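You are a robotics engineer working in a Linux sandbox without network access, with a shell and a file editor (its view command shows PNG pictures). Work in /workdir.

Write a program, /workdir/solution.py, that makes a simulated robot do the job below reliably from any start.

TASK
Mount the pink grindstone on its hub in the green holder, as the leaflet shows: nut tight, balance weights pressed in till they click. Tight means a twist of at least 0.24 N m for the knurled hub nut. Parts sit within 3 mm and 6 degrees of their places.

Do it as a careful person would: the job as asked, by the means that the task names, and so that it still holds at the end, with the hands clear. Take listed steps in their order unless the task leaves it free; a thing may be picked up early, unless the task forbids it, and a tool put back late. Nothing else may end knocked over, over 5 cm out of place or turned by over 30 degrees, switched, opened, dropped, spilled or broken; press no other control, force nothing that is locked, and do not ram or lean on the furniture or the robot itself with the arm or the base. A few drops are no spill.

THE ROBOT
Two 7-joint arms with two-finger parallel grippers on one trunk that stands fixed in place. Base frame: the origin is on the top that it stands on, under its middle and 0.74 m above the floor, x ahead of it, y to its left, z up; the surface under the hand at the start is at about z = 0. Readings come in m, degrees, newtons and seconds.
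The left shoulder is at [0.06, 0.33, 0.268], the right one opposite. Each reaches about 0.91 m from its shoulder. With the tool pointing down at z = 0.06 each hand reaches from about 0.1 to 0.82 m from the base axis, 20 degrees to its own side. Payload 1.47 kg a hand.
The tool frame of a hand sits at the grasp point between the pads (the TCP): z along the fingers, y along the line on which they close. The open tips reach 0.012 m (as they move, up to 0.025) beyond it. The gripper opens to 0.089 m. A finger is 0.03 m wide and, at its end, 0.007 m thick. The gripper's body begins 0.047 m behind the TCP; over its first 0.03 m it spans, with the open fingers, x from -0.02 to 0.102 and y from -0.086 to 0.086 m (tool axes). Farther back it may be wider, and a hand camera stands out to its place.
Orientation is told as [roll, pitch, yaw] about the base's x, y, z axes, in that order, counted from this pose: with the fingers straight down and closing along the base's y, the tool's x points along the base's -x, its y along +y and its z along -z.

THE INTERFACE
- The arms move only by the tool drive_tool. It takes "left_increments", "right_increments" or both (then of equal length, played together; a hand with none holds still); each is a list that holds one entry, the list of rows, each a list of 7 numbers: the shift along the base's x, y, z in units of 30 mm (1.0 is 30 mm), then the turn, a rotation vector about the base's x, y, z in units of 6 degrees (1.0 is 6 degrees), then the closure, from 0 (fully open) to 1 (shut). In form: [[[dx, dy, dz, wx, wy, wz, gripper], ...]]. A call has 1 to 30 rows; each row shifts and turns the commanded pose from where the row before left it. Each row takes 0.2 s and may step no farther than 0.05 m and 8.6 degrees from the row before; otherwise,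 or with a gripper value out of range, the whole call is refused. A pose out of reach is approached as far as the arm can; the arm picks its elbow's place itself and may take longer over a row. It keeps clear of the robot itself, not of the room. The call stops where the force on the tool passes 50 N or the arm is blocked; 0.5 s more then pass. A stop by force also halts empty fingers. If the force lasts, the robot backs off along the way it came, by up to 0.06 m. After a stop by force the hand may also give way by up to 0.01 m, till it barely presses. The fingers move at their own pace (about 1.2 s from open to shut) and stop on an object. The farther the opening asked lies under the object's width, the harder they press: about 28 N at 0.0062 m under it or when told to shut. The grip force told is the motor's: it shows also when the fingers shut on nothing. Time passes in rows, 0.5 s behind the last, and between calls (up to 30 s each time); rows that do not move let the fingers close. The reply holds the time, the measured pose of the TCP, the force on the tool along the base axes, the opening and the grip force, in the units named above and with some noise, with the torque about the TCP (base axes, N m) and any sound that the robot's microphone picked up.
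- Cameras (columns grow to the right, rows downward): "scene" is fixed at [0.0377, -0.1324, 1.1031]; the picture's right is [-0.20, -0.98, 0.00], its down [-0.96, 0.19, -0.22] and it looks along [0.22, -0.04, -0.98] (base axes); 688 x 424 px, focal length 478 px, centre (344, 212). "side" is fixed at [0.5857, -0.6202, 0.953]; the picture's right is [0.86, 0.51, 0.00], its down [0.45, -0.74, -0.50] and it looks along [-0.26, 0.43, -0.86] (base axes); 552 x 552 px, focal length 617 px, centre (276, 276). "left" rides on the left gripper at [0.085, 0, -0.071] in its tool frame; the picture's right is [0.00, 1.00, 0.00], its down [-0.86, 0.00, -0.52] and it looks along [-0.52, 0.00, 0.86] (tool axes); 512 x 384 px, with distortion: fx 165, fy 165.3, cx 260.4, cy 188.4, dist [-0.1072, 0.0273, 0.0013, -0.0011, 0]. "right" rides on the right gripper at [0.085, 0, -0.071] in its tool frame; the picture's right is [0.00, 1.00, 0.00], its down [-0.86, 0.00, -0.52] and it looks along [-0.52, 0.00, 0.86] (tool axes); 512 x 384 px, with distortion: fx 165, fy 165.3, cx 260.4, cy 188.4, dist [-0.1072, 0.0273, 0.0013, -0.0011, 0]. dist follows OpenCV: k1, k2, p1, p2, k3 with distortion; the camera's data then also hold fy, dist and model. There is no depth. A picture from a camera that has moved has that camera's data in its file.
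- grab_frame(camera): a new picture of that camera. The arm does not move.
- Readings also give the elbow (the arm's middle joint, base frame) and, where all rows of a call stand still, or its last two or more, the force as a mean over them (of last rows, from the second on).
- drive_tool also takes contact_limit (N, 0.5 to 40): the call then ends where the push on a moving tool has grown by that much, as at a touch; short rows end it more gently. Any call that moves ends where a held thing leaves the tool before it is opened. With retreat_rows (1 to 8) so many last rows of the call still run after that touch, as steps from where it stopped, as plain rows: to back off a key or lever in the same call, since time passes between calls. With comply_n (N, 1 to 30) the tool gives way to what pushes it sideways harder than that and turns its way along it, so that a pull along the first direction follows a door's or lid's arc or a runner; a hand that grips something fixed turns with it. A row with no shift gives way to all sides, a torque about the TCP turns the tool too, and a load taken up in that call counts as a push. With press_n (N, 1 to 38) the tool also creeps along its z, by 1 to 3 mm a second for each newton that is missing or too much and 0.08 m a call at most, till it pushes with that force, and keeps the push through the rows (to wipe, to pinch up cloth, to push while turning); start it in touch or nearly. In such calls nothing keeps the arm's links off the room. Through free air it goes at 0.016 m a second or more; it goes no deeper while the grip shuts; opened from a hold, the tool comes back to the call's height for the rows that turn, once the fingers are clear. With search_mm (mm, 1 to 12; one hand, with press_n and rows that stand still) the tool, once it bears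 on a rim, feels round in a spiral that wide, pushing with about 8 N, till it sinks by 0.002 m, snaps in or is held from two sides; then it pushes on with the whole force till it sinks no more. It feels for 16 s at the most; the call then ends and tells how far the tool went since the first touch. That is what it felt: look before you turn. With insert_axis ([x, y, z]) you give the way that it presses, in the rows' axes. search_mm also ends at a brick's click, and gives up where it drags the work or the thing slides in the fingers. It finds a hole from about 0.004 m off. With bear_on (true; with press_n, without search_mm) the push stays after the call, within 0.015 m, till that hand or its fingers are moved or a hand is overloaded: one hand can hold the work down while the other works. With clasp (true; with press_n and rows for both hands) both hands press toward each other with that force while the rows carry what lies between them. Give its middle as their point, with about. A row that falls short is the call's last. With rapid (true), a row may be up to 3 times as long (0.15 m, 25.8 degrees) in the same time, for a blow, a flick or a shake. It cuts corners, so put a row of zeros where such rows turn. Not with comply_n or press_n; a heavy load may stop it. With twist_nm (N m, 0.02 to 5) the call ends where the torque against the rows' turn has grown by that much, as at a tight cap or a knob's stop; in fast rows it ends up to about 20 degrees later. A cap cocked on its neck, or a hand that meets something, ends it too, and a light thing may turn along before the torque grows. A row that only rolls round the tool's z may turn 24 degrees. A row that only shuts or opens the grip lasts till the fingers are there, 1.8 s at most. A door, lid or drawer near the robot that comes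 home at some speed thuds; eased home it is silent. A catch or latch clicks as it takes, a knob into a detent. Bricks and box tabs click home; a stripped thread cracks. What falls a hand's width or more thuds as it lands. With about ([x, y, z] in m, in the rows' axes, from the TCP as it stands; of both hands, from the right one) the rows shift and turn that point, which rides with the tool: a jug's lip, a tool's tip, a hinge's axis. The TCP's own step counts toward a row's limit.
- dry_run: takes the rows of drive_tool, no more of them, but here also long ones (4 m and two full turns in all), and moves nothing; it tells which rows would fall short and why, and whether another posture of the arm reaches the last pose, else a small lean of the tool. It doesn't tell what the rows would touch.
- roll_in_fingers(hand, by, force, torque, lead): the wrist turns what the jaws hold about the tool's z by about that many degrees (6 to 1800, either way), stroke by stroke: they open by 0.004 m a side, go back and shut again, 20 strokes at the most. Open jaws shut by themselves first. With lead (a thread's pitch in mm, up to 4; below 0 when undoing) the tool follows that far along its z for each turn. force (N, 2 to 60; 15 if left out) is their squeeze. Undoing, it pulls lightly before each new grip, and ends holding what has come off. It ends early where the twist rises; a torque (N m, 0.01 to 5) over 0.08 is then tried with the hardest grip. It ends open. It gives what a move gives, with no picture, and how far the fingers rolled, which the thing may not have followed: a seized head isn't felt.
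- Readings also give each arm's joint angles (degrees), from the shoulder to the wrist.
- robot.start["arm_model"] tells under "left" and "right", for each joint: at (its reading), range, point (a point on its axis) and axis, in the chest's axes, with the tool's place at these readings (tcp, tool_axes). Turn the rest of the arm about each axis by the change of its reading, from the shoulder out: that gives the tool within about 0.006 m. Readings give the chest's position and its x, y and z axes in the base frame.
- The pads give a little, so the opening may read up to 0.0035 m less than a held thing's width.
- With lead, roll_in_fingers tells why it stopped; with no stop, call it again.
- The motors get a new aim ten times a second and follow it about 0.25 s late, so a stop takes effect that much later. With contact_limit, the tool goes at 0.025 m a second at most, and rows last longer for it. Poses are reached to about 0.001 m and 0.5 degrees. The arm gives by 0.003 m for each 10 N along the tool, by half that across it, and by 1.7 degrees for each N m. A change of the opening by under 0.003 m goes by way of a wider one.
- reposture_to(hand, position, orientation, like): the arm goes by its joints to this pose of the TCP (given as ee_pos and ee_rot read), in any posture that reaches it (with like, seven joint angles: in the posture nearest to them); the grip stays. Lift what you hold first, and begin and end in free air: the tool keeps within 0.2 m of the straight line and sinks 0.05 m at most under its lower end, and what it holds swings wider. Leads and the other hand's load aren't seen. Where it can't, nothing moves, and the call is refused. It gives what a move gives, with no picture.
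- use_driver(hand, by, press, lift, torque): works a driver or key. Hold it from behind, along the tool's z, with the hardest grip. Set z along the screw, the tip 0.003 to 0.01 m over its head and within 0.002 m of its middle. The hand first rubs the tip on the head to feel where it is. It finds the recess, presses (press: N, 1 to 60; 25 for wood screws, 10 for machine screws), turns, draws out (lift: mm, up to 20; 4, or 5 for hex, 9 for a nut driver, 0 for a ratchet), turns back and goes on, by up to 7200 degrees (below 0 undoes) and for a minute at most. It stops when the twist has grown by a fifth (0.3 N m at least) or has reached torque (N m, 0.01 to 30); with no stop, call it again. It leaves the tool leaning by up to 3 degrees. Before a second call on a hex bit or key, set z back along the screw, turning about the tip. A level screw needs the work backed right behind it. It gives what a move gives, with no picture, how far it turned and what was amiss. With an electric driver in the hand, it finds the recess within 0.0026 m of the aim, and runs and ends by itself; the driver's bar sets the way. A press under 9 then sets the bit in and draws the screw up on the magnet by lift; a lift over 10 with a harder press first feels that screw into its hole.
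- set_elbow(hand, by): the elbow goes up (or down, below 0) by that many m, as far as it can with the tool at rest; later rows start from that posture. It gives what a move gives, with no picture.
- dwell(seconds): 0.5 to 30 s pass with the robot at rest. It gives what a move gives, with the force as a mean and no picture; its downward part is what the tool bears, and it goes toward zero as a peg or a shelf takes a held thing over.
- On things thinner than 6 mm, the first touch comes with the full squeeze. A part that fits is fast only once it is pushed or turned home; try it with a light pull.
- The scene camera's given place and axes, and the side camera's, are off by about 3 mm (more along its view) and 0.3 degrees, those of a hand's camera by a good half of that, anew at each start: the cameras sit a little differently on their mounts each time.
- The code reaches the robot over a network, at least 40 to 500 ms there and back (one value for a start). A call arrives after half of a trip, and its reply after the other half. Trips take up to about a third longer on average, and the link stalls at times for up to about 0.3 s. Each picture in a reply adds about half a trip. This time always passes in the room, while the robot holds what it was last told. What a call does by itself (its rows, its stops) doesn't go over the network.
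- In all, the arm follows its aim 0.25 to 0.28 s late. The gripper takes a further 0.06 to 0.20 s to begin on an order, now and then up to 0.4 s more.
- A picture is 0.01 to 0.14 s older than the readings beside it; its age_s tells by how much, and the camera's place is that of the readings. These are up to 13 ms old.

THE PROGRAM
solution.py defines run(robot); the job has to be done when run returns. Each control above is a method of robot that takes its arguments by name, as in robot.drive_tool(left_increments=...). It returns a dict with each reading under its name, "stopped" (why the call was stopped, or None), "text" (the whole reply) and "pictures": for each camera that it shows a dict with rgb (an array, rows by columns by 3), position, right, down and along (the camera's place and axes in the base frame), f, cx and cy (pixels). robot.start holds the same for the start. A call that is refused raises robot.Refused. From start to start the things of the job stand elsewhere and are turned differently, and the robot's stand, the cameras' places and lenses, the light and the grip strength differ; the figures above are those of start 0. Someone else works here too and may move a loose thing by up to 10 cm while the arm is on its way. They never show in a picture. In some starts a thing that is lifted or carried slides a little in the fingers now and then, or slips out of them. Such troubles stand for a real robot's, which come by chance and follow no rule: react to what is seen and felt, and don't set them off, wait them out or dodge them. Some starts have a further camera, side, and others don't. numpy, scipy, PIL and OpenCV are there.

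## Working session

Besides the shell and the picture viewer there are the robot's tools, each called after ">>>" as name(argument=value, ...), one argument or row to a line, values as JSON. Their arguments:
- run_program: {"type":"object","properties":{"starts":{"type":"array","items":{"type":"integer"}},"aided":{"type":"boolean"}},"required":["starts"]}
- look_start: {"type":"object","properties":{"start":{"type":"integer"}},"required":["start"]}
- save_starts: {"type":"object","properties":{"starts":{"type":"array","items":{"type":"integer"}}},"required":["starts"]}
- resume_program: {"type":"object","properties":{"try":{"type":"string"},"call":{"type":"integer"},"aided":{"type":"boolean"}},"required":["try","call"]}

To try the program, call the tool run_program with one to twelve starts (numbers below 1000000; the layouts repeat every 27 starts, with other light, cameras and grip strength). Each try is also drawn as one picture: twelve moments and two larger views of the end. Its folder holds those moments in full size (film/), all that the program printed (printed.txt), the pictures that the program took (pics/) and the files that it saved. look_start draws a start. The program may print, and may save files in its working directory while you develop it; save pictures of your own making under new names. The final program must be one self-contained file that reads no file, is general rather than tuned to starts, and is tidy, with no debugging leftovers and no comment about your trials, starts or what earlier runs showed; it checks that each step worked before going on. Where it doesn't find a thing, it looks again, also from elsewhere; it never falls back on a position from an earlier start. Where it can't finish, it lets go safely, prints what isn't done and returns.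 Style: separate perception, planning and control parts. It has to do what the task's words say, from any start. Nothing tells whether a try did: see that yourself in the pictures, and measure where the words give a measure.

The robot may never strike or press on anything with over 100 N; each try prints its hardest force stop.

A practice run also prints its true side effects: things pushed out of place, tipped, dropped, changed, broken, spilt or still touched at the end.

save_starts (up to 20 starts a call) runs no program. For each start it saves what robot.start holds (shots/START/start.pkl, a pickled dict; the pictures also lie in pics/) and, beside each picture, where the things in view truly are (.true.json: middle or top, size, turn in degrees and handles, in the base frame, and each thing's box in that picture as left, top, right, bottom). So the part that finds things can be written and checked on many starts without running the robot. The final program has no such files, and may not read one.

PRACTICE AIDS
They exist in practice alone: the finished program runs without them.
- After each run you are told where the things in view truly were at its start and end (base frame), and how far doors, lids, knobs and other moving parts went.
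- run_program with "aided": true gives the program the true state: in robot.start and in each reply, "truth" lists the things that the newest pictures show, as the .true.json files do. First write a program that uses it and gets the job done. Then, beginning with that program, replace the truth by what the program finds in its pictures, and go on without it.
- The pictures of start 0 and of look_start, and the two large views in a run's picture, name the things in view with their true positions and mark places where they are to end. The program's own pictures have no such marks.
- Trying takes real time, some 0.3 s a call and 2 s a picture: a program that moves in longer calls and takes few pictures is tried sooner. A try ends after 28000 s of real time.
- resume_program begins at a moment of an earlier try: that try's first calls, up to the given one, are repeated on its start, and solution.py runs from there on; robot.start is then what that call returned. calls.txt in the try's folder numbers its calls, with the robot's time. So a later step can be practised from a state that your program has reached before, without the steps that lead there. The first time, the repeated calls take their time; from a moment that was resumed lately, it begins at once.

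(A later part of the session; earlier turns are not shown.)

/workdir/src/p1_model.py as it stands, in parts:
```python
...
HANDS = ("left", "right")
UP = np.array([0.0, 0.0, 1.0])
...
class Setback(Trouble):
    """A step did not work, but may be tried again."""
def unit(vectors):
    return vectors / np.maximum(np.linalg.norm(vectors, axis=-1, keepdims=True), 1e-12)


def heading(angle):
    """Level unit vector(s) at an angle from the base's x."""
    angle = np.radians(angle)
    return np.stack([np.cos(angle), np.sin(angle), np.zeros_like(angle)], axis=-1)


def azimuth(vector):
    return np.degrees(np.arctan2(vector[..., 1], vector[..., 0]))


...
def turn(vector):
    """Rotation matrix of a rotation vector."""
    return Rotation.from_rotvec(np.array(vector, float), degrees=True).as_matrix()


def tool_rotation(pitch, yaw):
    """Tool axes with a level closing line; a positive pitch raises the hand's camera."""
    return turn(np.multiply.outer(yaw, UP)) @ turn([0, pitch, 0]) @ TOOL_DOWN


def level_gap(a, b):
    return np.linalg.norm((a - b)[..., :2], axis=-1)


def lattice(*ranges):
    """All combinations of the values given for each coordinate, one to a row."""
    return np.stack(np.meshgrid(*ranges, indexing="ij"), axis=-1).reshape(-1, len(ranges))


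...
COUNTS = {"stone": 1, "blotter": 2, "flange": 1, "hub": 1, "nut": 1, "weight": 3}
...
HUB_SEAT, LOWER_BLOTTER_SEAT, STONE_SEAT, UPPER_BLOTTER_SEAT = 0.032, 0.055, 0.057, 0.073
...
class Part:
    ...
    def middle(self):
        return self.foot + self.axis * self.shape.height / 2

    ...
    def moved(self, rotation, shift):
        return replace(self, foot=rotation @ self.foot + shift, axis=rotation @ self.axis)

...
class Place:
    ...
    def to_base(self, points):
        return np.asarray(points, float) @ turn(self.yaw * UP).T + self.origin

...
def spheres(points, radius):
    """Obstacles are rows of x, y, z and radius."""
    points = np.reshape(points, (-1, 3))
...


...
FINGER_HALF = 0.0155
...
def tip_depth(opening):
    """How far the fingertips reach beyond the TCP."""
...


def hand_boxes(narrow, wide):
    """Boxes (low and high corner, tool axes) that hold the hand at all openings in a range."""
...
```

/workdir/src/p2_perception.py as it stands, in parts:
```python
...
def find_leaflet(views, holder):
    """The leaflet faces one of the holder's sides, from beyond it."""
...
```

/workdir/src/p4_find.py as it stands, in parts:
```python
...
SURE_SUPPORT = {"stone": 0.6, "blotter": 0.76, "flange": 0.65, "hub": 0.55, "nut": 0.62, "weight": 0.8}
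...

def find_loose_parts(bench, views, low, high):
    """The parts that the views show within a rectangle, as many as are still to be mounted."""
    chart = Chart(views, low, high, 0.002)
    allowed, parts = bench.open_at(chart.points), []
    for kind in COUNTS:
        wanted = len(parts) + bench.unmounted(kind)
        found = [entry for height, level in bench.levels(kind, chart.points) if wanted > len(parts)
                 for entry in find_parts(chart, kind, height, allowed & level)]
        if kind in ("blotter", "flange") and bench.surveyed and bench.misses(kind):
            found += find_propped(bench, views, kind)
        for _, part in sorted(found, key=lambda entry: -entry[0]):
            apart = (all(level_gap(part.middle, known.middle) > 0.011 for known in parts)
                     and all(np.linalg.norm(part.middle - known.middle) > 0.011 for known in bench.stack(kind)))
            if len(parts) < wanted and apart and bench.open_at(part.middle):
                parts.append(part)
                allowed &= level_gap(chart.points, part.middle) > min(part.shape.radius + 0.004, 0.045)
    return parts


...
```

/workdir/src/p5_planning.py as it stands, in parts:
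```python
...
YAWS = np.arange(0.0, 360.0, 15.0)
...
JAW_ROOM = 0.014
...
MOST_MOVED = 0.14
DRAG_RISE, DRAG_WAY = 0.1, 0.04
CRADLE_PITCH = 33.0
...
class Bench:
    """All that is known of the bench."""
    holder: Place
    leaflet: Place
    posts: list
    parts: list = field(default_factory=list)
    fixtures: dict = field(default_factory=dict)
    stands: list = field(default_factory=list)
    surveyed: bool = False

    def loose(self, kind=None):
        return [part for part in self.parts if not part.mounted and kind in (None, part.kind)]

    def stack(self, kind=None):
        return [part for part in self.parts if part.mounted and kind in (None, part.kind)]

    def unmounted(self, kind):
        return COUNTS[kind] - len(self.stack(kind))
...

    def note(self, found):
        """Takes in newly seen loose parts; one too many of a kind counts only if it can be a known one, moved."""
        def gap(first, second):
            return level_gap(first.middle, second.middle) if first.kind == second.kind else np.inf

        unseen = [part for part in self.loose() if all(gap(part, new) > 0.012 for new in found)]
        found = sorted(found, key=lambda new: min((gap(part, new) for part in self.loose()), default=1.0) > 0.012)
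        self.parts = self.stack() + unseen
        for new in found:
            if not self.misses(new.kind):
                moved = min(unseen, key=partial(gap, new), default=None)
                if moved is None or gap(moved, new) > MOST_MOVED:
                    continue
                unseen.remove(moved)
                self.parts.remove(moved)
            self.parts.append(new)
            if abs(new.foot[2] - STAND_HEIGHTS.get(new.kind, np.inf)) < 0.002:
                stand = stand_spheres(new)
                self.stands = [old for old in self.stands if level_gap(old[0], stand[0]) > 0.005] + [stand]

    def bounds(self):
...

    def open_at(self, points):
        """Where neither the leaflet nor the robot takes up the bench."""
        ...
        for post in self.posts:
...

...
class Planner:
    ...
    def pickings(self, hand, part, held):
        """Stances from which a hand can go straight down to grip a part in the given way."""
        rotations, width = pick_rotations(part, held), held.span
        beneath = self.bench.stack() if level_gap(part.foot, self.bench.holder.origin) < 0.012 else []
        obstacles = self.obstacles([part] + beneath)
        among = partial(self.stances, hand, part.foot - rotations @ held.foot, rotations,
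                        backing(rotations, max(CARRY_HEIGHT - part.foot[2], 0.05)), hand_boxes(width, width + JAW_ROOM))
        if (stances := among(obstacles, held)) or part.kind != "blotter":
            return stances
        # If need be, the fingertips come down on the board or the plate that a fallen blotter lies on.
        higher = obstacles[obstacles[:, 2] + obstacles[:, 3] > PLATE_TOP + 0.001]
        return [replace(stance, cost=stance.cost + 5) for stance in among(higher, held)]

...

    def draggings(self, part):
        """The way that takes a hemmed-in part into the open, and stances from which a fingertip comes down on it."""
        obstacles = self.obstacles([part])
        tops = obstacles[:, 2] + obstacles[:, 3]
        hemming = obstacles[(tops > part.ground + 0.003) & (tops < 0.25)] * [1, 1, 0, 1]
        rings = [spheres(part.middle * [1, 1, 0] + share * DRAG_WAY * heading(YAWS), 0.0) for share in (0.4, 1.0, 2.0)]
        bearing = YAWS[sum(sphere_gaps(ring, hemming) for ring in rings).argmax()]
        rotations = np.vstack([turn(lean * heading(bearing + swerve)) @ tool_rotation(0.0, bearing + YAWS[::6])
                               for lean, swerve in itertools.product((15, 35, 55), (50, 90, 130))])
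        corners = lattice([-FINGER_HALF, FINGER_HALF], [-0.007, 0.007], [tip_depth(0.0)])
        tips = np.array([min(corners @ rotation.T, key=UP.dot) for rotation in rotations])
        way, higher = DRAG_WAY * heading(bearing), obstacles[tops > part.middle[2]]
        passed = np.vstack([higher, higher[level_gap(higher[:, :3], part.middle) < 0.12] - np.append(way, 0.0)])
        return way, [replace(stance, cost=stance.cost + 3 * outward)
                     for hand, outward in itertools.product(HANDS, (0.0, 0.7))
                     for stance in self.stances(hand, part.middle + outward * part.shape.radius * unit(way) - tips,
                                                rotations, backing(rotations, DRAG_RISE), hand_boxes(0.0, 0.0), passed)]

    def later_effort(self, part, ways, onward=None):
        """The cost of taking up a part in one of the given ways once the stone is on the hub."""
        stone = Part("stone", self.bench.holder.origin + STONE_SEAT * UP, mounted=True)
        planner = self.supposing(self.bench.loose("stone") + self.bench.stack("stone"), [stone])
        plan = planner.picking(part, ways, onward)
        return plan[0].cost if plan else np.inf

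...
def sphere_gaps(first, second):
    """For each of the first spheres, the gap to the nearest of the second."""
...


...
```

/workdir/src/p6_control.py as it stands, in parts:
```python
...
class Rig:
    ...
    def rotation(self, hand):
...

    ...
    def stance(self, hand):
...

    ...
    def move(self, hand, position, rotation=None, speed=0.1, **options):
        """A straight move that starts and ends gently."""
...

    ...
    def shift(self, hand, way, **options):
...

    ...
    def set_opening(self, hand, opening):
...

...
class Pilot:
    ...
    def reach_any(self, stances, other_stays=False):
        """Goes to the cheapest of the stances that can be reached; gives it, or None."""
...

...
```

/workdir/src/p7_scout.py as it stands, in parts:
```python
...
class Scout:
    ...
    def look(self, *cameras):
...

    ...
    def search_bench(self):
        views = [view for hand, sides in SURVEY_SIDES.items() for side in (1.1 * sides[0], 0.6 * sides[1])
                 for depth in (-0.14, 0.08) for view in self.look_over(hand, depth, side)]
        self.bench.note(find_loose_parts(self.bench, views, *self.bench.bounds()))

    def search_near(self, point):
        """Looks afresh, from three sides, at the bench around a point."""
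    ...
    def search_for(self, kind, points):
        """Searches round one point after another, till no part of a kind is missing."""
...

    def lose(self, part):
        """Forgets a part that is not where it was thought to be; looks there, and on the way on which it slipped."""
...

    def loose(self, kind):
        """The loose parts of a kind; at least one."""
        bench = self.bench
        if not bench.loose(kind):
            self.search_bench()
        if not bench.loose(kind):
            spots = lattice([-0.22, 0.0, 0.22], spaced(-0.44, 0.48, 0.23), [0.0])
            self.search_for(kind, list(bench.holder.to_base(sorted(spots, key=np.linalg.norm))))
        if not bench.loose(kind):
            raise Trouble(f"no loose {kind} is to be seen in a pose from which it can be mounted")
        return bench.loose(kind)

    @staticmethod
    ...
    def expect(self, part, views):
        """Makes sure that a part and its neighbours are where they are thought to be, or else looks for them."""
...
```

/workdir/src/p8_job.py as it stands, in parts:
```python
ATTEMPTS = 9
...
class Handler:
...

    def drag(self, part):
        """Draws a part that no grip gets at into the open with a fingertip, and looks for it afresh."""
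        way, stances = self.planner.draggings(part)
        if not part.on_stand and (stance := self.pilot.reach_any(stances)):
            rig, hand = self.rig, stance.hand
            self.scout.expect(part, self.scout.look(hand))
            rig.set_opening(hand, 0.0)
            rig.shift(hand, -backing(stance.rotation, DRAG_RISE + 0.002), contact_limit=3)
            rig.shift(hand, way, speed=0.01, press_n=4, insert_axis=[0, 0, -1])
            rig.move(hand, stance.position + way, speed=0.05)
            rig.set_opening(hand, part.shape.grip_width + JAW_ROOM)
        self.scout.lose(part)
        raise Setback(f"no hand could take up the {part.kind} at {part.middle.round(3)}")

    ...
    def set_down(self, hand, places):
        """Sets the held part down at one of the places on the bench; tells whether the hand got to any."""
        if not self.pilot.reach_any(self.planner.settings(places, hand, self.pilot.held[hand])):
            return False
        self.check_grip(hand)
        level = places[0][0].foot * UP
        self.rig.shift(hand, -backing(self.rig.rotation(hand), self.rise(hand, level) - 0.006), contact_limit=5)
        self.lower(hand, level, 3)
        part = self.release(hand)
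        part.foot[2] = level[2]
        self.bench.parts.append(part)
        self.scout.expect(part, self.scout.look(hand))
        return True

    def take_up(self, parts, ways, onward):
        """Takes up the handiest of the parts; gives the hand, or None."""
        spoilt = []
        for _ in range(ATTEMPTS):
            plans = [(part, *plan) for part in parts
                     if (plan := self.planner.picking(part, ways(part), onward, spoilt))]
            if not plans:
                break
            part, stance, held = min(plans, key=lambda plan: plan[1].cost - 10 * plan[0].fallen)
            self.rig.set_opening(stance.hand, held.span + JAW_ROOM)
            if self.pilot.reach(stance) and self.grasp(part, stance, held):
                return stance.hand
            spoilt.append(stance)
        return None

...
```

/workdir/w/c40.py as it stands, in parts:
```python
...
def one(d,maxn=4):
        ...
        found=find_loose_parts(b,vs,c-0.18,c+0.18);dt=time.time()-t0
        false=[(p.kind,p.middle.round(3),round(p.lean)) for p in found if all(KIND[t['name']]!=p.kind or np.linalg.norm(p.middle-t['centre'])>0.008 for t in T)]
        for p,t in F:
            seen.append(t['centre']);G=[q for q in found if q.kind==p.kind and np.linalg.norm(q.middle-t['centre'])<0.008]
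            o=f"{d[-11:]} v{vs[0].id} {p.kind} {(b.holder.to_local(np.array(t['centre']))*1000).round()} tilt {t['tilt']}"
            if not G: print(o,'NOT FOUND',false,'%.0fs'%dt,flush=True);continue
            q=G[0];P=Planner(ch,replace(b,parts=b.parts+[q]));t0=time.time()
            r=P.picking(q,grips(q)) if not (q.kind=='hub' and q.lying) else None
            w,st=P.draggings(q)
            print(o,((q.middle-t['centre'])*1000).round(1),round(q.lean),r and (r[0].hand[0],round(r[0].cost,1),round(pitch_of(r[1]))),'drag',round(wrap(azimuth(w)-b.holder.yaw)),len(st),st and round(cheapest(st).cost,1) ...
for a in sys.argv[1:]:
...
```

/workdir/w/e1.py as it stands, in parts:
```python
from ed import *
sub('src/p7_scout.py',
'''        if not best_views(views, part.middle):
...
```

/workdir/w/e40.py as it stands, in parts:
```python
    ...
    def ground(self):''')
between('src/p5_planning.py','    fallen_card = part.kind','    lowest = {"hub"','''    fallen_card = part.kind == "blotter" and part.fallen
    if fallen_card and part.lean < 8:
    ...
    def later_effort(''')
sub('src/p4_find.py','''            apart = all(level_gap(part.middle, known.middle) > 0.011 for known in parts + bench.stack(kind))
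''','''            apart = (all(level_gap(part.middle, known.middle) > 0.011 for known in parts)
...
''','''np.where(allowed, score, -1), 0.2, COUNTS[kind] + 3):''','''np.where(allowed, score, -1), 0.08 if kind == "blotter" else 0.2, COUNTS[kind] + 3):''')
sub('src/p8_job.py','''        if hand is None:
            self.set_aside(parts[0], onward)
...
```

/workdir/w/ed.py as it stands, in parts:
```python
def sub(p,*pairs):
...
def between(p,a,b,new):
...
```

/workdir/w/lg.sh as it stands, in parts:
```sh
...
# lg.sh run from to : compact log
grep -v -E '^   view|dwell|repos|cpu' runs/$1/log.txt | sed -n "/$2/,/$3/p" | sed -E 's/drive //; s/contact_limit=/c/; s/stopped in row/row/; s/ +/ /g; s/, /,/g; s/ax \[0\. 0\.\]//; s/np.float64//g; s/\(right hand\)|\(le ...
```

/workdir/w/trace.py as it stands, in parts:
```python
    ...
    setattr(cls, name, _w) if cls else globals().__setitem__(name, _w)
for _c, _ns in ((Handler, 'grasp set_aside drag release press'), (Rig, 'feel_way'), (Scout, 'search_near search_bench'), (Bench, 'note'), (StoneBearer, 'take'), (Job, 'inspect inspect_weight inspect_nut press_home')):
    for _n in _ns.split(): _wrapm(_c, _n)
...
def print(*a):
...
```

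```bash
cd /workdir/w; python3 - <<'EOF'
from ed import *
between('src/p5_planning.py','    def draggings(','    def later_effort(','''    def nudgings(self, part):
        """A way on which a hemmed-in part gets more room, and stances from which a fingertip comes down to push it.

        The fingertip goes behind the part, or into a ring's bore; failing that, onto it.
        """
        shape, obstacles = part.shape, self.obstacles([part])
        tops = obstacles[:, 2] + obstacles[:, 3]
        hemming = obstacles[(tops > part.ground + 0.003) & (tops < 0.25)] * [1, 1, 0, 1]
        ways, higher = NUDGE_WAY * heading(YAWS[::2]), obstacles[tops > part.middle[2]]
        room = sum(sphere_gaps(spheres(part.middle * [1, 1, 0] + share * ways, 0.0), hemming) for share in (0.4, 1, 2))
        offsets = (0.0, 0.02) if shape.bore > 0.01 else (-0.005 - max(shape.radius, shape.height / 2), 0.0)
        corners = lattice([-FINGER_HALF, FINGER_HALF], [-0.007, 0.007], [tip_depth(0.0)])
        for offset, way in itertools.product(offsets, ways[np.argsort(-room)[:6]]):
            rotations = turn(azimuth(way) * UP) @ np.vstack([
                turn(lean * heading(swerve)) @ tool_rotation(0.0, YAWS[::6])
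                for lean, swerve in itertools.product((15, 35, 55), (50.0, 90.0, 130.0))])
            tips = np.array([min(corners @ rotation.T, key=UP.dot) for rotation in rotations])
            passed = np.vstack([higher, higher[level_gap(higher[:, :3], part.middle) < 0.12] - np.append(way, 0.0)])
            if stances := [stance for hand in HANDS for stance in self.stances(
                    hand, part.middle + offset * unit(way) - tips, rotations, NUDGE_RISE * UP,
                    hand_boxes(0.0, 0.0), passed)]:
                return way, stances
        return None, []

''')
sub('src/p5_planning.py','DRAG_RISE, DRAG_WAY = 0.1, 0.04','NUDGE_RISE, NUDGE_WAY = 0.1, 0.05',
'''        beneath = self.bench.stack() if level_gap(part.foot, self.bench.holder.origin) < 0.012 else []
        obstacles = self.obstacles([part] + beneath)
''','''        obstacles = self.obstacles([part] + self.bench.beneath(part))
''','''    def note(self, found):''','''    def beneath(self, part):
        """The mounted parts that a loose part lies on."""
        if level_gap(part.foot, self.holder.origin) < 0.012:
            return self.stack()
        return self.stack("stone") if part.lying and part.ground > STONE_SEAT else []

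    def note(self, found):''')
between('src/p8_job.py','    def drag(','        self.scout.lose(part)\n        raise Setback(f"no hand could','''    def nudge(self, part):
        """Pushes a part that no grip gets at into the open with a fingertip, and looks for it afresh."""
        way, stances = self.planner.nudgings(part)
        if not part.on_stand and (stance := self.pilot.reach_any(stances)):
            rig, hand = self.rig, stance.hand
            self.scout.expect(part, self.scout.look(hand))
            rig.set_opening(hand, 0.0)
            rig.shift(hand, -(NUDGE_RISE + 0.002) * UP, contact_limit=3)
            rig.shift(hand, way, speed=0.01, press_n=2, insert_axis=[0, 0, -1])
            rig.move(hand, stance.position + way, speed=0.05)
            rig.set_opening(hand, part.shape.grip_width + JAW_ROOM)
''')
s=open('/workdir/src/p8_job.py').read().replace('.drag(','.nudge(');open('/workdir/src/p8_job.py','w').write(s)
sub('src/p7_scout.py','''        self.bench.note(find_loose_parts(self.bench, views, *self.bench.bounds()))

    def search_near''','''        self.bench.leaflet = find_leaflet(views + self.look("scene"), self.bench.holder) or self.bench.leaflet
        self.bench.note(find_loose_parts(self.bench, views, *self.bench.bounds()))

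    def search_near''')
between('src/p4_find.py','        for _, part in sorted(found','                parts.append(part)','''        for sureness, part in sorted(found, key=lambda entry: -entry[0]):
            if len(parts) < wanted and bench.open_at(part.middle) and is_distinct(part, sureness, parts, bench):
''')
sub('src/p4_find.py','def find_loose_parts(','''def is_distinct(part, sureness, found, bench):
    """Whether a find is not merely a part that is found already, or mounted, or known to be of another kind."""
    rivals = [known for known in bench.loose() if known.kind != part.kind and sureness < SURE_SUPPORT[part.kind] + 0.1]
    return (all(level_gap(part.middle, known.middle) > 0.011 for known in found)
            and all(level_gap(part.middle, known.middle) > 0.025 for known in rivals)
            and all(np.linalg.norm(part.middle - known.middle) > 0.011 for known in bench.stack(part.kind)))


def find_loose_parts(''')
EOF
sed -i "s/set_aside drag/set_aside nudge/" trace.py; sed -i "s/>> drag/>> nudge/" sm.py; sed -i "s/P.draggings/P.nudgings/; s/round(wrap(azimuth(w)-b.holder.yaw))/st and round(wrap(azimuth(w)-b.holder.yaw))/" c40.py; sed -n 230,245p ../src/p2_perception.py
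export OMP_NUM_THREADS=1; (python3 c40.py '035_start5[457]' > /tmp/a.txt 2>&1 &  python3 c40.py '035_start58' '035_start61' '030_start8[46]' > /tmp/b.txt 2>&1; wait); cat /tmp/a.txt /tmp/b.txt | sed 's/np.float64//g; s/_start/_/'
```

```text
def find_leaflet(views, holder):
    """The leaflet faces one of the holder's sides, from beyond it."""
    chart = Chart(views, holder.origin - 0.6, holder.origin + 0.6, 0.006)
    found = []
    for yaw in holder.yaw + np.arange(0, 360, 90):
        if heading(yaw) @ holder.origin > 0:
            local = Place(holder.origin, yaw).to_local(chart.points)
            behind = (local[..., 0] > 0.08) & (local[..., 0] < 0.35) & (np.abs(local[..., 1]) < 0.35)
            found.append(chart.best_place("leaflet", yaw + np.arange(-21, 22, 3), behind))
    place, score = max(found, key=lambda entry: entry[1])
    return place if score > 0.3 else None
035_54 v26 hub [ 84. 104.  35.] tilt 0 NOT FOUND [('flange', array([ 0.413, -0.07 ,  0.017]), 6)] 24s
035_54 v51 weight [106. -18.   6.] tilt 90 [0.3 0.1 0. ] 90 None drag 60 38 0.1  2s 1s
035_54 v107 weight [-160.  276.    6.] tilt 90 [-0.1  0.4  0. ] 90 ('r', (0.2), -45) drag 60 41 0.0  0s 0s
035_55 v24 hub [ 97. 156.  35.] tilt 42 [-1.3 -2.2  2.7] 35 ('l', (0.5), 0) drag 90 63 0.0  14s 0s
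035_55 v55 blotter [-51. 273.  21.] tilt 27 [-0.   0.8 -0.2] 28 ('r', (1.2), -15) drag 0 10 2.9  5s 0s
035_55 v66 flange [ 82. 118.   6.] tilt 0 [ 0.5 -0.4  0. ] 0 ('l', (0.1), 0) drag 90 52 0.0  4s 0s
035_55 v83 nut [111. -55.  10.] tilt 0 [-0.1  0.5 -1. ] 0 ('l', (0.4), 0) drag -90 28 0.1  2s 1s
035_55 v100 weight [ 37. -20.  79.] tilt 90 [-0.  -0.6  0. ] 90 None drag 30 31 1.0  2s 1s
035_55 v116 weight [13. 18. 91.] tilt 0 [ 0.3  0.  -6.5] 0 None drag [] 0 [] [('weight', array([ 0.28 , -0.025,  0.012]), 0)] 3s 4s
035_55 v116 weight [ 37. -19.  79.] tilt 90 [0.3 0.4 0. ] 90 None drag 30 27 1.4 [('weight', array([ 0.28 , -0.025,  0.012]), 0)] 3s 1s
035_55 v116 weight [-21.   3.  91.] tilt 0 NOT FOUND [('weight', array([ 0.28 , -0.025,  0.012]), 0)] 3s
035_55 v120 weight [13. 17. 91.] tilt 0 [ 3.1  1.8 -6.5] 0 None drag 150 5 2.9 [('weight', array([ 0.279, -0.025,  0.012]), 0)] 2s 3s
035_55 v120 weight [-21.   2.  91.] tilt 0 NOT FOUND [('weight', array([ 0.279, -0.025,  0.012]), 0)] 2s
035_55 v147 weight [ 36. -26.  79.] tilt 90 [-0.3  0.1  0. ] 90 None drag -90 17 1.2 [('weight', array([ 0.279, -0.025,  0.012]), 0)] 2s 1s
035_55 v151 weight [ 37. -28.  79.] tilt 90 [-0.3  0.1  0. ] 90 None drag 0 6 2.7 [('weight', array([ 0.28 , -0.025,  0.012]), 0)] 2s 1s
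035_57 v18 hub [-102.  407.   35.] tilt 0 [-0.1 -0.1 -0.5] 0 ('l', (1.0), -15) drag 60 17 0.0  3s 0s
035_57 v62 flange [13. 32. 84.] tilt 11 [-0.3 -0.3 -0.1] 11 ('r', (2.7), -15) drag 60 46 0.1 [('weight', array([ 0.26 , -0.25 ,  0.006]), 90)] 4s 1s
035_57 v76 nut [-129.  -38.   10.] tilt 0 [-0.2 -0.3 -1. ] 0 ('l', (0.1), 0) drag -150 35 0.4  1s 0s
035_57 v76 weight [-163.  -24.    6.] tilt 90 [-0.5 -1.1 -0. ] 90 None drag -150 26 0.0  1s 0s
035_57 v93 weight [-163.  -24.    6.] tilt 90 [-0.5  0.4 -0. ] 90 None drag -150 27 0.0  1s 0s
035_58 v18 hub [-71. 445.  35.] tilt 0 [-0.7 -0.3 -0.5] 0 ('l', (0.4), -15) drag 90 20 0.0  1s 0s
035_58 v31 blotter [39. 76.  8.] tilt 14 [-0.   0.3 -1.1] 15 ('r', (1.3), 15) drag 60 46 0.6  5s 1s
035_58 v64 flange [-124.  138.    6.] tilt 0 [ 0.1 -0.2  0. ] 0 ('r', (0.0), 0) drag 120 39 0.0  4s 0s
035_58 v76 nut [-33. 129.  10.] tilt 180 [-0.3 -0.2 -1. ] 0 ('r', (0.1), 0) drag 120 50 0.1  0s 1s
035_58 v102 weight [-56. 106.   6.] tilt 90 [ 0.3 -0.4 -0. ] 90 None drag 120 29 0.2  0s 1s
035_61 v58 flange [-68.  94.   6.] tilt 0 [ 0.2 -0.2  0. ] 0 ('r', (0.5), -15) drag 120 50 0.1  3s 1s
035_61 v70 nut [123. -13.  15.] tilt 91 [-0.2  0.2 -0.5] 90 None drag 60 27 0.2  1s 1s
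035_61 v113 weight [  9. -44.  79.] tilt 90 [0.9 0.  0. ] 90 ('r', (0.9), 35) drag -120 3 2.9  1s 1s
030_84 v26 blotter [37. 58. 11.] tilt 158 [ 0.   0.2 -0.1] 23 ('l', (3.4), 15) drag 60 31 1.2  6s 2s
030_84 v35 blotter [37. 58. 11.] tilt 158 [-0.4  0.3  0.6] 24 ('r', (3.0), 15) drag 60 31 1.1  7s 1s
030_86 v26 blotter [22. 29. 38.] tilt 68 NOT FOUND [] 4s
030_86 v32 blotter [22. 29. 38.] tilt 68 [ 0.  -0.   0.9] 70 ('l', (1.6), -15) drag 105 40 0.7  4s 2s
030_86 v63 blotter [26. 52. 16.] tilt 33 NOT FOUND [] 3s
030_86 v74 blotter [26. 52. 16.] tilt 33 NOT FOUND [] 3s
```

```bash
cd /workdir/w; python3 - <<'EOF'
from ed import *
between('src/p4_find.py','def is_distinct(','def find_loose_parts(','''def is_distinct(part, sureness, found, bench):
    """Whether a find is not merely something found already, mounted, fixed, or known to be of another kind."""
    rivals = [known for known in bench.loose() if known.kind != part.kind and sureness < SURE_SUPPORT[part.kind] + 0.1]
    fixed = [known for known in bench.stack() + bench.phantoms if known.kind == part.kind]
    return (all(level_gap(part.middle, known.middle) > 0.011 for known in found)
            and all(level_gap(part.middle, known.middle) > 0.025 for known in rivals)
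            and all(np.linalg.norm(part.middle - known.middle) > 0.009 for known in fixed))


''')
sub('src/p4_find.py','''    for kind in COUNTS:
        wanted''','''    for kind in sorted(COUNTS, key=bench.misses, reverse=True):
        wanted''')
sub('src/p5_planning.py','''    """All that is known of the bench."""
''','''    """All that is known of the bench; `phantoms` look like parts, but could be neither taken up nor moved."""
''','''    surveyed: bool = False
''','''    phantoms: list = field(default_factory=list)
    surveyed: bool = False
''')
sub('src/p8_job.py','''        self.scout.lose(part)
        raise Setback(f"no hand could''','''        self.bench.phantoms.append(part)
        self.scout.lose(part)
        raise Setback(f"no hand could''','''        spoilt = []
        for _ in range(ATTEMPTS):''','''        spoilt = []
        for _ in range(5):''','press_n=2, insert_axis=[0, 0, -1])','press_n=2, insert_axis=[0, 0, -1], contact_limit=12)')
sub('src/p7_scout.py','''            self.search_for(kind, list(bench.holder.to_base(sorted(spots, key=np.linalg.norm))))
''','''            self.search_for(kind, list(bench.holder.to_base(sorted(spots, key=np.linalg.norm))))
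        if not bench.loose(kind):
            spots, bench.phantoms = [part.middle for part in bench.phantoms], []
            self.search_for(kind, spots)
''')
EOF
cd ..; w/build.sh w/dbg.py w/trace.py w/drop_all.py; awk 'length>120{print FILENAME": "FNR}' src/*; python3 -c "print(sorted('abcd',key=lambda k:k in 'bd',reverse=True))"
```

```text
2636 solution.py
['b', 'd', 'a', 'c']
```

>>> run_program(
  starts=[55,56,62,63,64,65],
  aided=true,
)

```text
start 55: the program ran to its end; ended at 1096 s after 509 calls; force stops 0; side effects: none; picture: runs/036_start55/film.png
truly, at the start (base frame, m): wheel hub middle [0.203, 0.4, 0.035], turned -172.0 degrees; blue card blotter middle [0.176, 0.211, 0.021], turned -112.0 degrees; pink grindstone middle [0.233, -0.278, 0.038], turned -113.0 degrees; blue card blotter middle [0.14, 0.122, 0.021], turned -112.0 degrees; outer flange middle [0.304, 0.023, 0.006], turned 25.0 degrees; knurled hub nut middle [0.337, -0.124, 0.01], turned 72.0 degrees; brass balance weight middle [0.139, -0.068, 0.012], turned -166.0 degrees; brass balance weight middle [0.217, 0.049, 0.012], turned 154.0 degrees; brass balance weight middle [0.405, -0.086, 0.012], turned 151.0 degrees; leaflet middle [0.539, -0.077, 0.133], turned -86.0 degrees; wheel rest middle [0.233, -0.278, 0.019], turned -113.0 degrees; blotter board middle [0.158, 0.167, 0.013], turned -112.0 degrees; weight block middle [0.155, -0.31, 0.007], turned -90.0 degrees; black crate middle [0.57, -0.485, 0.052], turned -87.0 degrees
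truly, at the end (base frame, m): wheel hub middle [0.23, -0.075, 0.066], turned 178.0 degrees; blue card blotter middle [0.23, -0.075, 0.073], turned -147.0 degrees; pink grindstone middle [0.23, -0.075, 0.065], turned -106.0 degrees; blue card blotter middle [0.23, -0.075, 0.056], turned -129.0 degrees; outer flange middle [0.23, -0.075, 0.08], turned 20.0 degrees; knurled hub nut middle [0.23, -0.075, 0.095], turned 67.0 degrees; brass balance weight middle [0.237, -0.096, 0.091], turned -58.0 degrees; brass balance weight middle [0.244, -0.058, 0.091], turned 103.0 degrees; brass balance weight middle [0.208, -0.071, 0.091], turned 142.0 degrees; wheel rest middle [0.232, -0.278, 0.019], turned -112.0 degrees; weight block middle [0.155, -0.31, 0.007], turned -90.0 degrees; black crate middle [0.57, -0.485, 0.052], turned -87.0 degrees; blotter board middle [0.158, 0.167, 0.013], turned -112.0 degrees
DROP hub 0.69 [0.34 0.1  0.2 ]
Setback: the hub slipped out of the left hand.
DROP blotter lift [0.17 0.2  0.08]
Setback: the blotter slipped out of the right hand.
DROP flange lift [0.31 0.04 0.1 ]
Setback: the flange slipped out of the right hand.
DROP nut lift [ 0.35 -0.12  0.06]
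Setback: the nut slipped out of the left hand.
DROP weight over [ 0.25 -0.05  0.16]
Setback: the weight slipped out of the right hand.

start 56: the program ran to its end; ended at 706 s after 362 calls; force stops 0; side effects: none; picture: runs/036_start56/film.png
truly, at the start (base frame, m): wheel hub middle [0.421, -0.044, 0.035], turned -145.0 degrees; blue card blotter middle [0.293, 0.267, 0.021], turned -61.0 degrees; pink grindstone middle [0.362, -0.323, 0.038], turned -106.0 degrees; blue card blotter middle [0.339, 0.183, 0.021], turned -61.0 degrees; outer flange middle [0.188, 0.202, 0.006], turned 58.0 degrees; knurled hub nut middle [0.304, 0.074, 0.01], turned 124.0 degrees; brass balance weight middle [0.219, -0.182, 0.012], turned 92.0 degrees; brass balance weight middle [0.31, -0.182, 0.012], turned -170.0 degrees; brass balance weight middle [0.239, -0.095, 0.012], turned 129.0 degrees; wheel rest middle [0.362, -0.323, 0.019], turned -106.0 degrees; leaflet middle [0.634, -0.065, 0.133], turned -84.0 degrees; weight block middle [0.255, -0.31, 0.007], turned -90.0 degrees; blotter board middle [0.316, 0.225, 0.013], turned -61.0 degrees
truly, at the end (base frame, m): wheel hub middle [0.321, -0.081, 0.071], turned 132.0 degrees; blue card blotter middle [0.293, 0.267, 0.021], turned -61.0 degrees; pink grindstone middle [0.362, -0.323, 0.038], turned -106.0 degrees; blue card blotter middle [0.339, 0.183, 0.021], turned -61.0 degrees; outer flange middle [0.188, 0.202, 0.006], turned 58.0 degrees; knurled hub nut middle [0.304, 0.074, 0.01], turned 124.0 degrees; brass balance weight middle [0.219, -0.182, 0.012], turned 92.0 degrees; brass balance weight middle [0.31, -0.182, 0.012], turned -170.0 degrees; brass balance weight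 middle [0.239, -0.095, 0.012], turned 129.0 degrees; black crate middle [0.67, -0.485, 0.052], turned -87.0 degrees; wheel rest middle [0.362, -0.323, 0.019], turned -106.0 degrees; blotter board middle [0.316, 0.225, 0.013], turned -61.0 degrees; leaflet middle [0.634, -0.065, 0.133], turned -84.0 degrees; weight block middle [0.255, -0.31, 0.007], turned -90.0 degrees
DROP hub over [ 0.33 -0.07  0.18]
Setback: the hub slipped out of the left hand.
Setback: no hand could take up the hub at [ 0.57  -0.426  0.029].
Stopped: no loose hub is to be seen in a pose from which it can be mounted. Not done: hub into the holder, first blotter on, stone on, second blotter on, outer flange on, nut on the stud, nut tight, first weight in, second weight in, third weight in.

start 62: the program ran to its end; ended at 1800 s after 1083 calls; force stops 0; side effects: none; picture: runs/036_start62/film.png
truly, at the start (base frame, m): wheel hub middle [0.359, 0.399, 0.035], turned 25.0 degrees; blue card blotter middle [0.262, 0.235, 0.021], turned -108.0 degrees; pink grindstone middle [0.323, -0.284, 0.038], turned -88.0 degrees; blue card blotter middle [0.233, 0.144, 0.021], turned -108.0 degrees; outer flange middle [0.169, 0.038, 0.006], turned 19.0 degrees; knurled hub nut middle [0.182, -0.184, 0.01], turned -146.0 degrees; brass balance weight middle [0.178, -0.117, 0.012], turned 119.0 degrees; brass balance weight middle [0.339, -0.174, 0.012], turned 121.0 degrees; brass balance weight middle [0.43, -0.298, 0.012], turned 166.0 degrees; wheel rest middle [0.323, -0.284, 0.019], turned -88.0 degrees; blotter board middle [0.248, 0.19, 0.013], turned -108.0 degrees; weight block middle [0.255, -0.31, 0.007], turned -90.0 degrees; leaflet middle [0.644, -0.066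, 0.133], turned -98.0 degrees
truly, at the end (base frame, m): wheel hub middle [0.33, -0.075, 0.066], turned -91.0 degrees; blue card blotter middle [0.33, -0.075, 0.056], turned -136.0 degrees; pink grindstone middle [0.33, -0.075, 0.065], turned -88.0 degrees; blue card blotter middle [0.33, -0.075, 0.073], turned -154.0 degrees; outer flange middle [0.33, -0.075, 0.08], turned -58.0 degrees; knurled hub nut middle [0.33, -0.075, 0.095], turned -149.0 degrees; brass balance weight middle [0.252, -0.069, 0.006], turned 179.0 degrees; brass balance weight middle [0.349, -0.085, 0.091], turned -175.0 degrees; brass balance weight middle [0.329, -0.053, 0.091], turned -160.0 degrees; blotter board middle [0.248, 0.19, 0.013], turned -108.0 degrees; weight block middle [0.255, -0.31, 0.007], turned -90.0 degrees; wheel rest middle [0.323, -0.284, 0.019], turned -88.0 degrees
DROP hub 0.71 [0.41 0.07 0.19]
Setback: the hub slipped out of the left hand.
DROP blotter lift [0.26 0.24 0.13]
Setback: the blotter slipped out of the right hand.
DROP flange 0.91 [ 0.32 -0.06  0.15]
Setback: the flange slipped out of the right hand.
DROP nut lift [ 0.18 -0.16  0.13]
Setback: the nut slipped out of the left hand.
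DROP weight 0.46 [ 0.26 -0.09  0.16]
Setback: the weight slipped out of the left hand.
Setback: no hand could take up the weight at [ 0.251 -0.069  0.006].
Setback: no hand could take up the weight at [ 0.354 -0.092  0.079].
Setback: no hand could take up the weight at [ 0.334 -0.048  0.084].
Setback: no hand could take up the weight at [ 0.407 -0.097  0.006].
Setback: the weight is no longer where it was seen.
Setback: no hand could take up the weight at [ 0.372 -0.124  0.006].
Setback: no hand could take up the weight at [ 0.251 -0.069  0.006].
Setback: no hand could take up the weight at [ 0.353 -0.081  0.079].
Setback: no hand could take up the weight at [ 0.252 -0.069  0.006].
Stopped: 9 attempts have failed. Not done: third weight in.

start 63: the program ran to its end; ended at 1136 s after 633 calls; force stops 0; side effects: none; picture: runs/036_start63/film.png
truly, at the start (base frame, m): wheel hub middle [0.294, -0.062, 0.035], turned -104.0 degrees; blue card blotter middle [0.144, 0.092, 0.021], turned -31.0 degrees; pink grindstone middle [0.525, -0.268, 0.038], turned -62.0 degrees; blue card blotter middle [0.226, 0.042, 0.021], turned -31.0 degrees; outer flange middle [0.207, -0.186, 0.006], turned -121.0 degrees; knurled hub nut middle [0.594, -0.334, 0.01], turned -158.0 degrees; brass balance weight middle [0.285, -0.323, 0.012], turned -103.0 degrees; brass balance weight middle [0.274, -0.23, 0.012], turned -8.0 degrees; brass balance weight middle [0.437, -0.128, 0.012], turned 101.0 degrees; leaflet middle [0.534, 0.056, 0.133], turned -49.0 degrees; wheel rest middle [0.525, -0.268, 0.019], turned -62.0 degrees; weight block middle [0.47, -0.393, 0.007], turned -45.0 degrees; blotter board middle [0.185, 0.067, 0.013], turned -31.0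 degrees
truly, at the end (base frame, m): wheel hub middle [0.357, -0.173, 0.066], turned -137.0 degrees; blue card blotter middle [0.357, -0.173, 0.056], turned -107.0 degrees; pink grindstone middle [0.357, -0.173, 0.065], turned -63.0 degrees; blue card blotter middle [0.357, -0.174, 0.073], turned -142.0 degrees; outer flange middle [0.357, -0.173, 0.08], turned -118.0 degrees; knurled hub nut middle [0.357, -0.173, 0.095], turned -135.0 degrees; brass balance weight middle [0.375, -0.162, 0.091], turned -101.0 degrees; brass balance weight middle [0.358, -0.195, 0.091], turned 23.0 degrees; brass balance weight middle [0.338, -0.163, 0.091], turned -138.0 degrees; blotter board middle [0.185, 0.067, 0.013], turned -31.0 degrees
DROP hub lift [ 0.29 -0.06  0.13]
Setback: the hub slipped out of the left hand.
Setback: the hands got no hold of the stone.
Setback: the hands got no hold of the stone.
Setback: the hands got no hold of the stone.
Setback: the hands got no hold of the stone.
DROP blotter 0.92 [ 0.35 -0.15  0.14]
Setback: the blotter slipped out of the right hand.
DROP flange over [ 0.36 -0.17  0.15]
Setback: the flange slipped out of the left hand.
DROP nut over [ 0.36 -0.17  0.15]
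Setback: the nut slipped out of the right hand.
DROP weight lift [ 0.27 -0.24  0.09]
Setback: the weight slipped out of the left hand.

start 64: the program ran to its end; ended at 974 s after 551 calls; force stops 0; side effects: none; picture: runs/036_start64/film.png
truly, at the start (base frame, m): wheel hub middle [0.203, 0.226, 0.035], turned -147.0 degrees; blue card blotter middle [0.433, 0.235, 0.021], turned -104.0 degrees; pink grindstone middle [0.369, -0.309, 0.038], turned -99.0 degrees; blue card blotter middle [0.41, 0.142, 0.021], turned -104.0 degrees; outer flange middle [0.279, 0.067, 0.006], turned -123.0 degrees; knurled hub nut middle [0.13, -0.104, 0.01], turned -11.0 degrees; brass balance weight middle [0.21, -0.262, 0.012], turned 159.0 degrees; brass balance weight middle [0.32, -0.198, 0.012], turned -134.0 degrees; brass balance weight middle [0.179, -0.137, 0.012], turned -69.0 degrees; leaflet middle [0.634, -0.068, 0.133], turned -94.0 degrees; blotter board middle [0.422, 0.189, 0.013], turned -104.0 degrees; wheel rest middle [0.369, -0.309, 0.019], turned -99.0 degrees; weight block middle [0.255, -0.31, 0.007], turned -90.0 degrees
truly, at the end (base frame, m): wheel hub middle [0.33, -0.075, 0.066], turned 178.0 degrees; blue card blotter middle [0.33, -0.075, 0.056], turned -119.0 degrees; pink grindstone middle [0.33, -0.075, 0.065], turned -94.0 degrees; blue card blotter middle [0.33, -0.075, 0.073], turned -133.0 degrees; outer flange middle [0.33, -0.075, 0.08], turned -136.0 degrees; knurled hub nut middle [0.33, -0.075, 0.095], turned -6.0 degrees; brass balance weight middle [0.315, -0.059, 0.091], turned -172.0 degrees; brass balance weight middle [0.324, -0.096, 0.091], turned -149.0 degrees; brass balance weight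 middle [0.351, -0.069, 0.091], turned -177.0 degrees; blotter board middle [0.422, 0.189, 0.013], turned -104.0 degrees; weight block middle [0.255, -0.31, 0.007], turned -90.0 degrees; wheel rest middle [0.369, -0.309, 0.019], turned -99.0 degrees
DROP hub lift [0.2  0.21 0.11]
Setback: the hub slipped out of the right hand.
DROP blotter lift [0.41 0.14 0.1 ]
Setback: the blotter slipped out of the right hand.
DROP flange 0.72 [ 0.32 -0.03  0.15]
Setback: the flange slipped out of the left hand.
DROP nut over [ 0.33 -0.08  0.15]
Setback: the nut slipped out of the left hand.
DROP weight lift [ 0.19 -0.14  0.11]
Setback: the weight slipped out of the left hand.
Setback: the weight is no longer where it was seen.
Setback: the weight first had to be moved to where there is more room.

start 65: the program ran to its end; ended at 1338 s after 641 calls; force stops 0; side effects: none; picture: runs/036_start65/film.png
truly, at the start (base frame, m): wheel hub middle [0.285, 0.159, 0.035], turned -95.0 degrees; blue card blotter middle [0.225, 0.03, 0.021], turned -25.0 degrees; pink grindstone middle [0.565, -0.278, 0.038], turned -47.0 degrees; blue card blotter middle [0.312, -0.01, 0.021], turned -25.0 degrees; outer flange middle [0.236, -0.213, 0.006], turned 66.0 degrees; knurled hub nut middle [0.589, -0.396, 0.01], turned -125.0 degrees; brass balance weight middle [0.194, -0.158, 0.012], turned 142.0 degrees; brass balance weight middle [0.457, -0.556, 0.012], turned -136.0 degrees; brass balance weight middle [0.316, -0.391, 0.012], turned 146.0 degrees; leaflet middle [0.581, 0.042, 0.133], turned -39.0 degrees; blotter board middle [0.269, 0.01, 0.013], turned -25.0 degrees; weight block middle [0.47, -0.393, 0.007], turned -45.0 degrees; wheel rest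 middle [0.565, -0.278, 0.019], turned -47.0 degrees
truly, at the end (base frame, m): wheel hub middle [0.356, -0.173, 0.066], turned -45.0 degrees; blue card blotter middle [0.356, -0.173, 0.073], turned -84.0 degrees; pink grindstone middle [0.357, -0.173, 0.065], turned -51.0 degrees; blue card blotter middle [0.357, -0.173, 0.056], turned -27.0 degrees; outer flange middle [0.356, -0.173, 0.08], turned 30.0 degrees; knurled hub nut middle [0.356, -0.173, 0.095], turned -145.0 degrees; brass balance weight middle [0.334, -0.173, 0.091], turned -150.0 degrees; brass balance weight middle [0.367, -0.155, 0.091], turned -94.0 degrees; brass balance weight middle [0.367, -0.192, 0.091], turned 98.0 degrees; blotter board middle [0.269, 0.01, 0.013], turned -25.0 degrees; leaflet middle [0.581, 0.042, 0.133], turned -39.0 degrees
DROP hub 0.35 [0.35 0.04 0.19]
Setback: the hub slipped out of the right hand.
DROP blotter lift [0.23 0.03 0.12]
Setback: the blotter slipped out of the right hand.
DROP flange lift [ 0.24 -0.21  0.06]
Setback: the flange slipped out of the left hand.
Setback: the flange slipped out of the left hand.
DROP nut lift [ 0.59 -0.4   0.07]
Setback: the nut slipped out of the right hand.
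DROP weight over [ 0.38 -0.15  0.16]
Setback: the weight slipped out of the left hand.
Setback: the weight first had to be moved to where there is more room.
```

```bash
cd /workdir; n=$(grep -n ">> take" runs/036_start63/log.txt | head -1 | cut -d: -f1); sed -n "$((n)),$((n+34))p" runs/036_start63/log.txt | cut -c1-230; grep ">> take" runs/036_start63/log.txt | sed 's/np.float64//g' | cut -c1-200
```

```text
>> take [stone [ 525.  -268.5   30. ] ax [0. 0.]; Cradle(opening=0.068, touch=-0.009, bearings={'left': np.float64(105.0), 'right': np.float64(285.0)}, swing=-15.0)]
   cpu 8.6
    305.2 drive l  [249.8 329.7 388.5] [0.1, -0.1, 179.8] F [-0.6, -0.3, -0.2] Mz -0.04 w 0.068 0.2  
    309.4 repos r  [ -74.6 -563.9  308.2] [0.2, -0.1, 59.9] F [0.6, -0.5, -0.3] Mz 0.02 w 0.0345 0.1 dq4 
    311.8 repos l  [ 499.7 -176.6  137.1] [0.1, 32.8, 105.2] F [-0.9, 0.1, -0.1] Mz -0.02 w 0.068 0.1 dq2 
    313.2 drive r  [ -74.7 -563.9  308.1] [0.2, -0.1, 59.9] F [1.0, 0.0, 0.8] Mz 0.0 w 0.0684 0.0  
    316.7 repos r  [ 550.2 -359.7  137.7] [0.0, 33.0, -75.1] F [-0.4, 0.3, -0.5] Mz 0.03 w 0.0684 0.1 dq1 
    317.8 dwell r  [ 550.  -360.9  137.5] [-0.1, 32.9, -75.1] F [-0.6, 0.0, 0.3] Mz 0.0 w 0.0684 0.0  
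   view 47 left persist/mount_stone/take
   view 48 right persist/mount_stone/take
   SHARE stone 1.00
   FIT confirm stone [ 525.3 -268.8   30. ] ax [0. 0.] s0.72 ERR [ 0.3 -0.8  0. ] tilt 0 yaw -62.0
    320.5 drive l  [ 500.3 -176.    74. ] [0.0, 33.0, 104.9] F [0.1, 0.4, 0.6] Mz 0.0 w 0.068 0.2  
    320.5 drive r  [ 549.5 -360.9   73.5] [-0.1, 33.0, -75.1] F [-0.7, 0.0, 0.0] Mz -0.05 w 0.0684 0.0  
    321.6 dwell l  [ 500.3 -176.    74.1] [0.0, 33.0, 104.8] F [-0.5, -0.1, -0.5] Mz 0.0 w 0.068 0.1  
    321.6 dwell r  [ 549.5 -361.    73.6] [-0.1, 33.0, -75.1] F [0.5, -0.3, -0.8] Mz 0.01 w 0.0684 0.2  
   view 49 left persist/mount_stone/take
   view 50 right persist/mount_stone/take
   SHARE stone 1.00
   FIT confirm stone [ 525.3 -268.4   30. ] ax [0. 0.] s0.72 ERR [ 0.3 -0.4  0. ] tilt 0 yaw -62.0
    324.8 drive l contact_limit=6 [ 500.1 -177.1   35.7] [0.0, 33.0, 104.8] F [-0.4, 0.2, -0.2] Mz 0.04 w 0.068 0.1  STOP stopped in row 11 (right hand): the force on the tool changed by as much as was asked; the commanded pose no
    324.8 drive r contact_limit=6 [ 550.3 -360.    38.6] [0.4, 32.9, -74.8] F [-0.8, -0.3, 0.4] Mz 0.0 w 0.0684 0.2  STOP stopped in row 11 (right hand): the force on the tool changed by as much as was asked; the commanded pose no
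    327.8 drive l  [ 501.5 -176.6  139.4] [0.0, 33.0, 104.8] F [-0.2, 0.1, 0.5] Mz -0.02 w 0.068 0.0  
    327.8 drive r  [ 549.2 -359.9  138.9] [0.3, 32.9, -74.9] F [0.4, -0.2, 0.0] Mz 0.03 w 0.0684 0.1  
   SHARE stone 1.00
   FIT confirm stone [ 525.3 -268.4   30. ] ax [0. 0.] s0.72 ERR [ 0.3 -0.4  0. ] tilt 0 yaw -62.0
<< take False
## Setback: the hands got no hold of the stone.
>> search_near [[ 0.357  -0.1733  0.    ]]
    331.5 repos r  [ -75.2 -563.8  308.5] [0.0, 0.0, 59.9] F [0.0, 0.5, 0.2] Mz -0.04 w 0.0684 0.1 dq4 
    333.0 repos l  [360.1 -28.2 162.5] [-0.2, 5.2, 59.9] F [-0.7, -0.9, -0.5] Mz -0.01 w 0.068 0.0 dq4 
    334.1 dwell l  [360.3 -28.5 162.4] [-0.1, 5.2, 59.9] F [-0.2, -0.1, -0.5] Mz -0.01 w 0.068 0.0  
   view 51 left persist/mount_stone/clear_round_holder/search_near/look_from
    335.5 repos l  [ 336.4 -166.5  161.8] [0.0, 5.1, 59.9] F [0.5, -0.1, 0.0] Mz 0.02 w 0.068 0.1 dq2 
    336.6 dwell l  [ 336.7 -165.3  162.3] [0.0, 5.1, 59.9] F [-0.5, 0.7, 0.8] Mz 0.02 w 0.068 0.1  
>> take [stone [ 525.  -268.5   30. ] ax [0. 0.]; Cradle(opening=0.068, touch=-0.009, bearings={'left': (105.0), 'right': (285.0)}, swing=-15.0)]
>> take [stone [ 524.8 -268.3   30. ] ax [0. 0.]; Cradle(opening=0.085, touch=-0.009, bearings={'left': (175.0), 'right': (335.0)}, swing=-10.0)]
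>> take [stone [ 525.5 -268.7   30. ] ax [0. 0.]; Cradle(opening=0.085, touch=-0.009, bearings={'left': (120.0), 'right': (300.0)}, swing=-30.0)]
>> take [stone [ 525.1 -268.7   30. ] ax [0. 0.]; Cradle(opening=0.068, touch=-0.009, bearings={'left': (105.0), 'right': (285.0)}, swing=-15.0)]
>> take [stone [ 524.8 -268.1   30. ] ax [0. 0.]; Cradle(opening=0.085, touch=0.007, bearings={'left': (90.0), 'right': (280.0)}, swing=0.0)]
```

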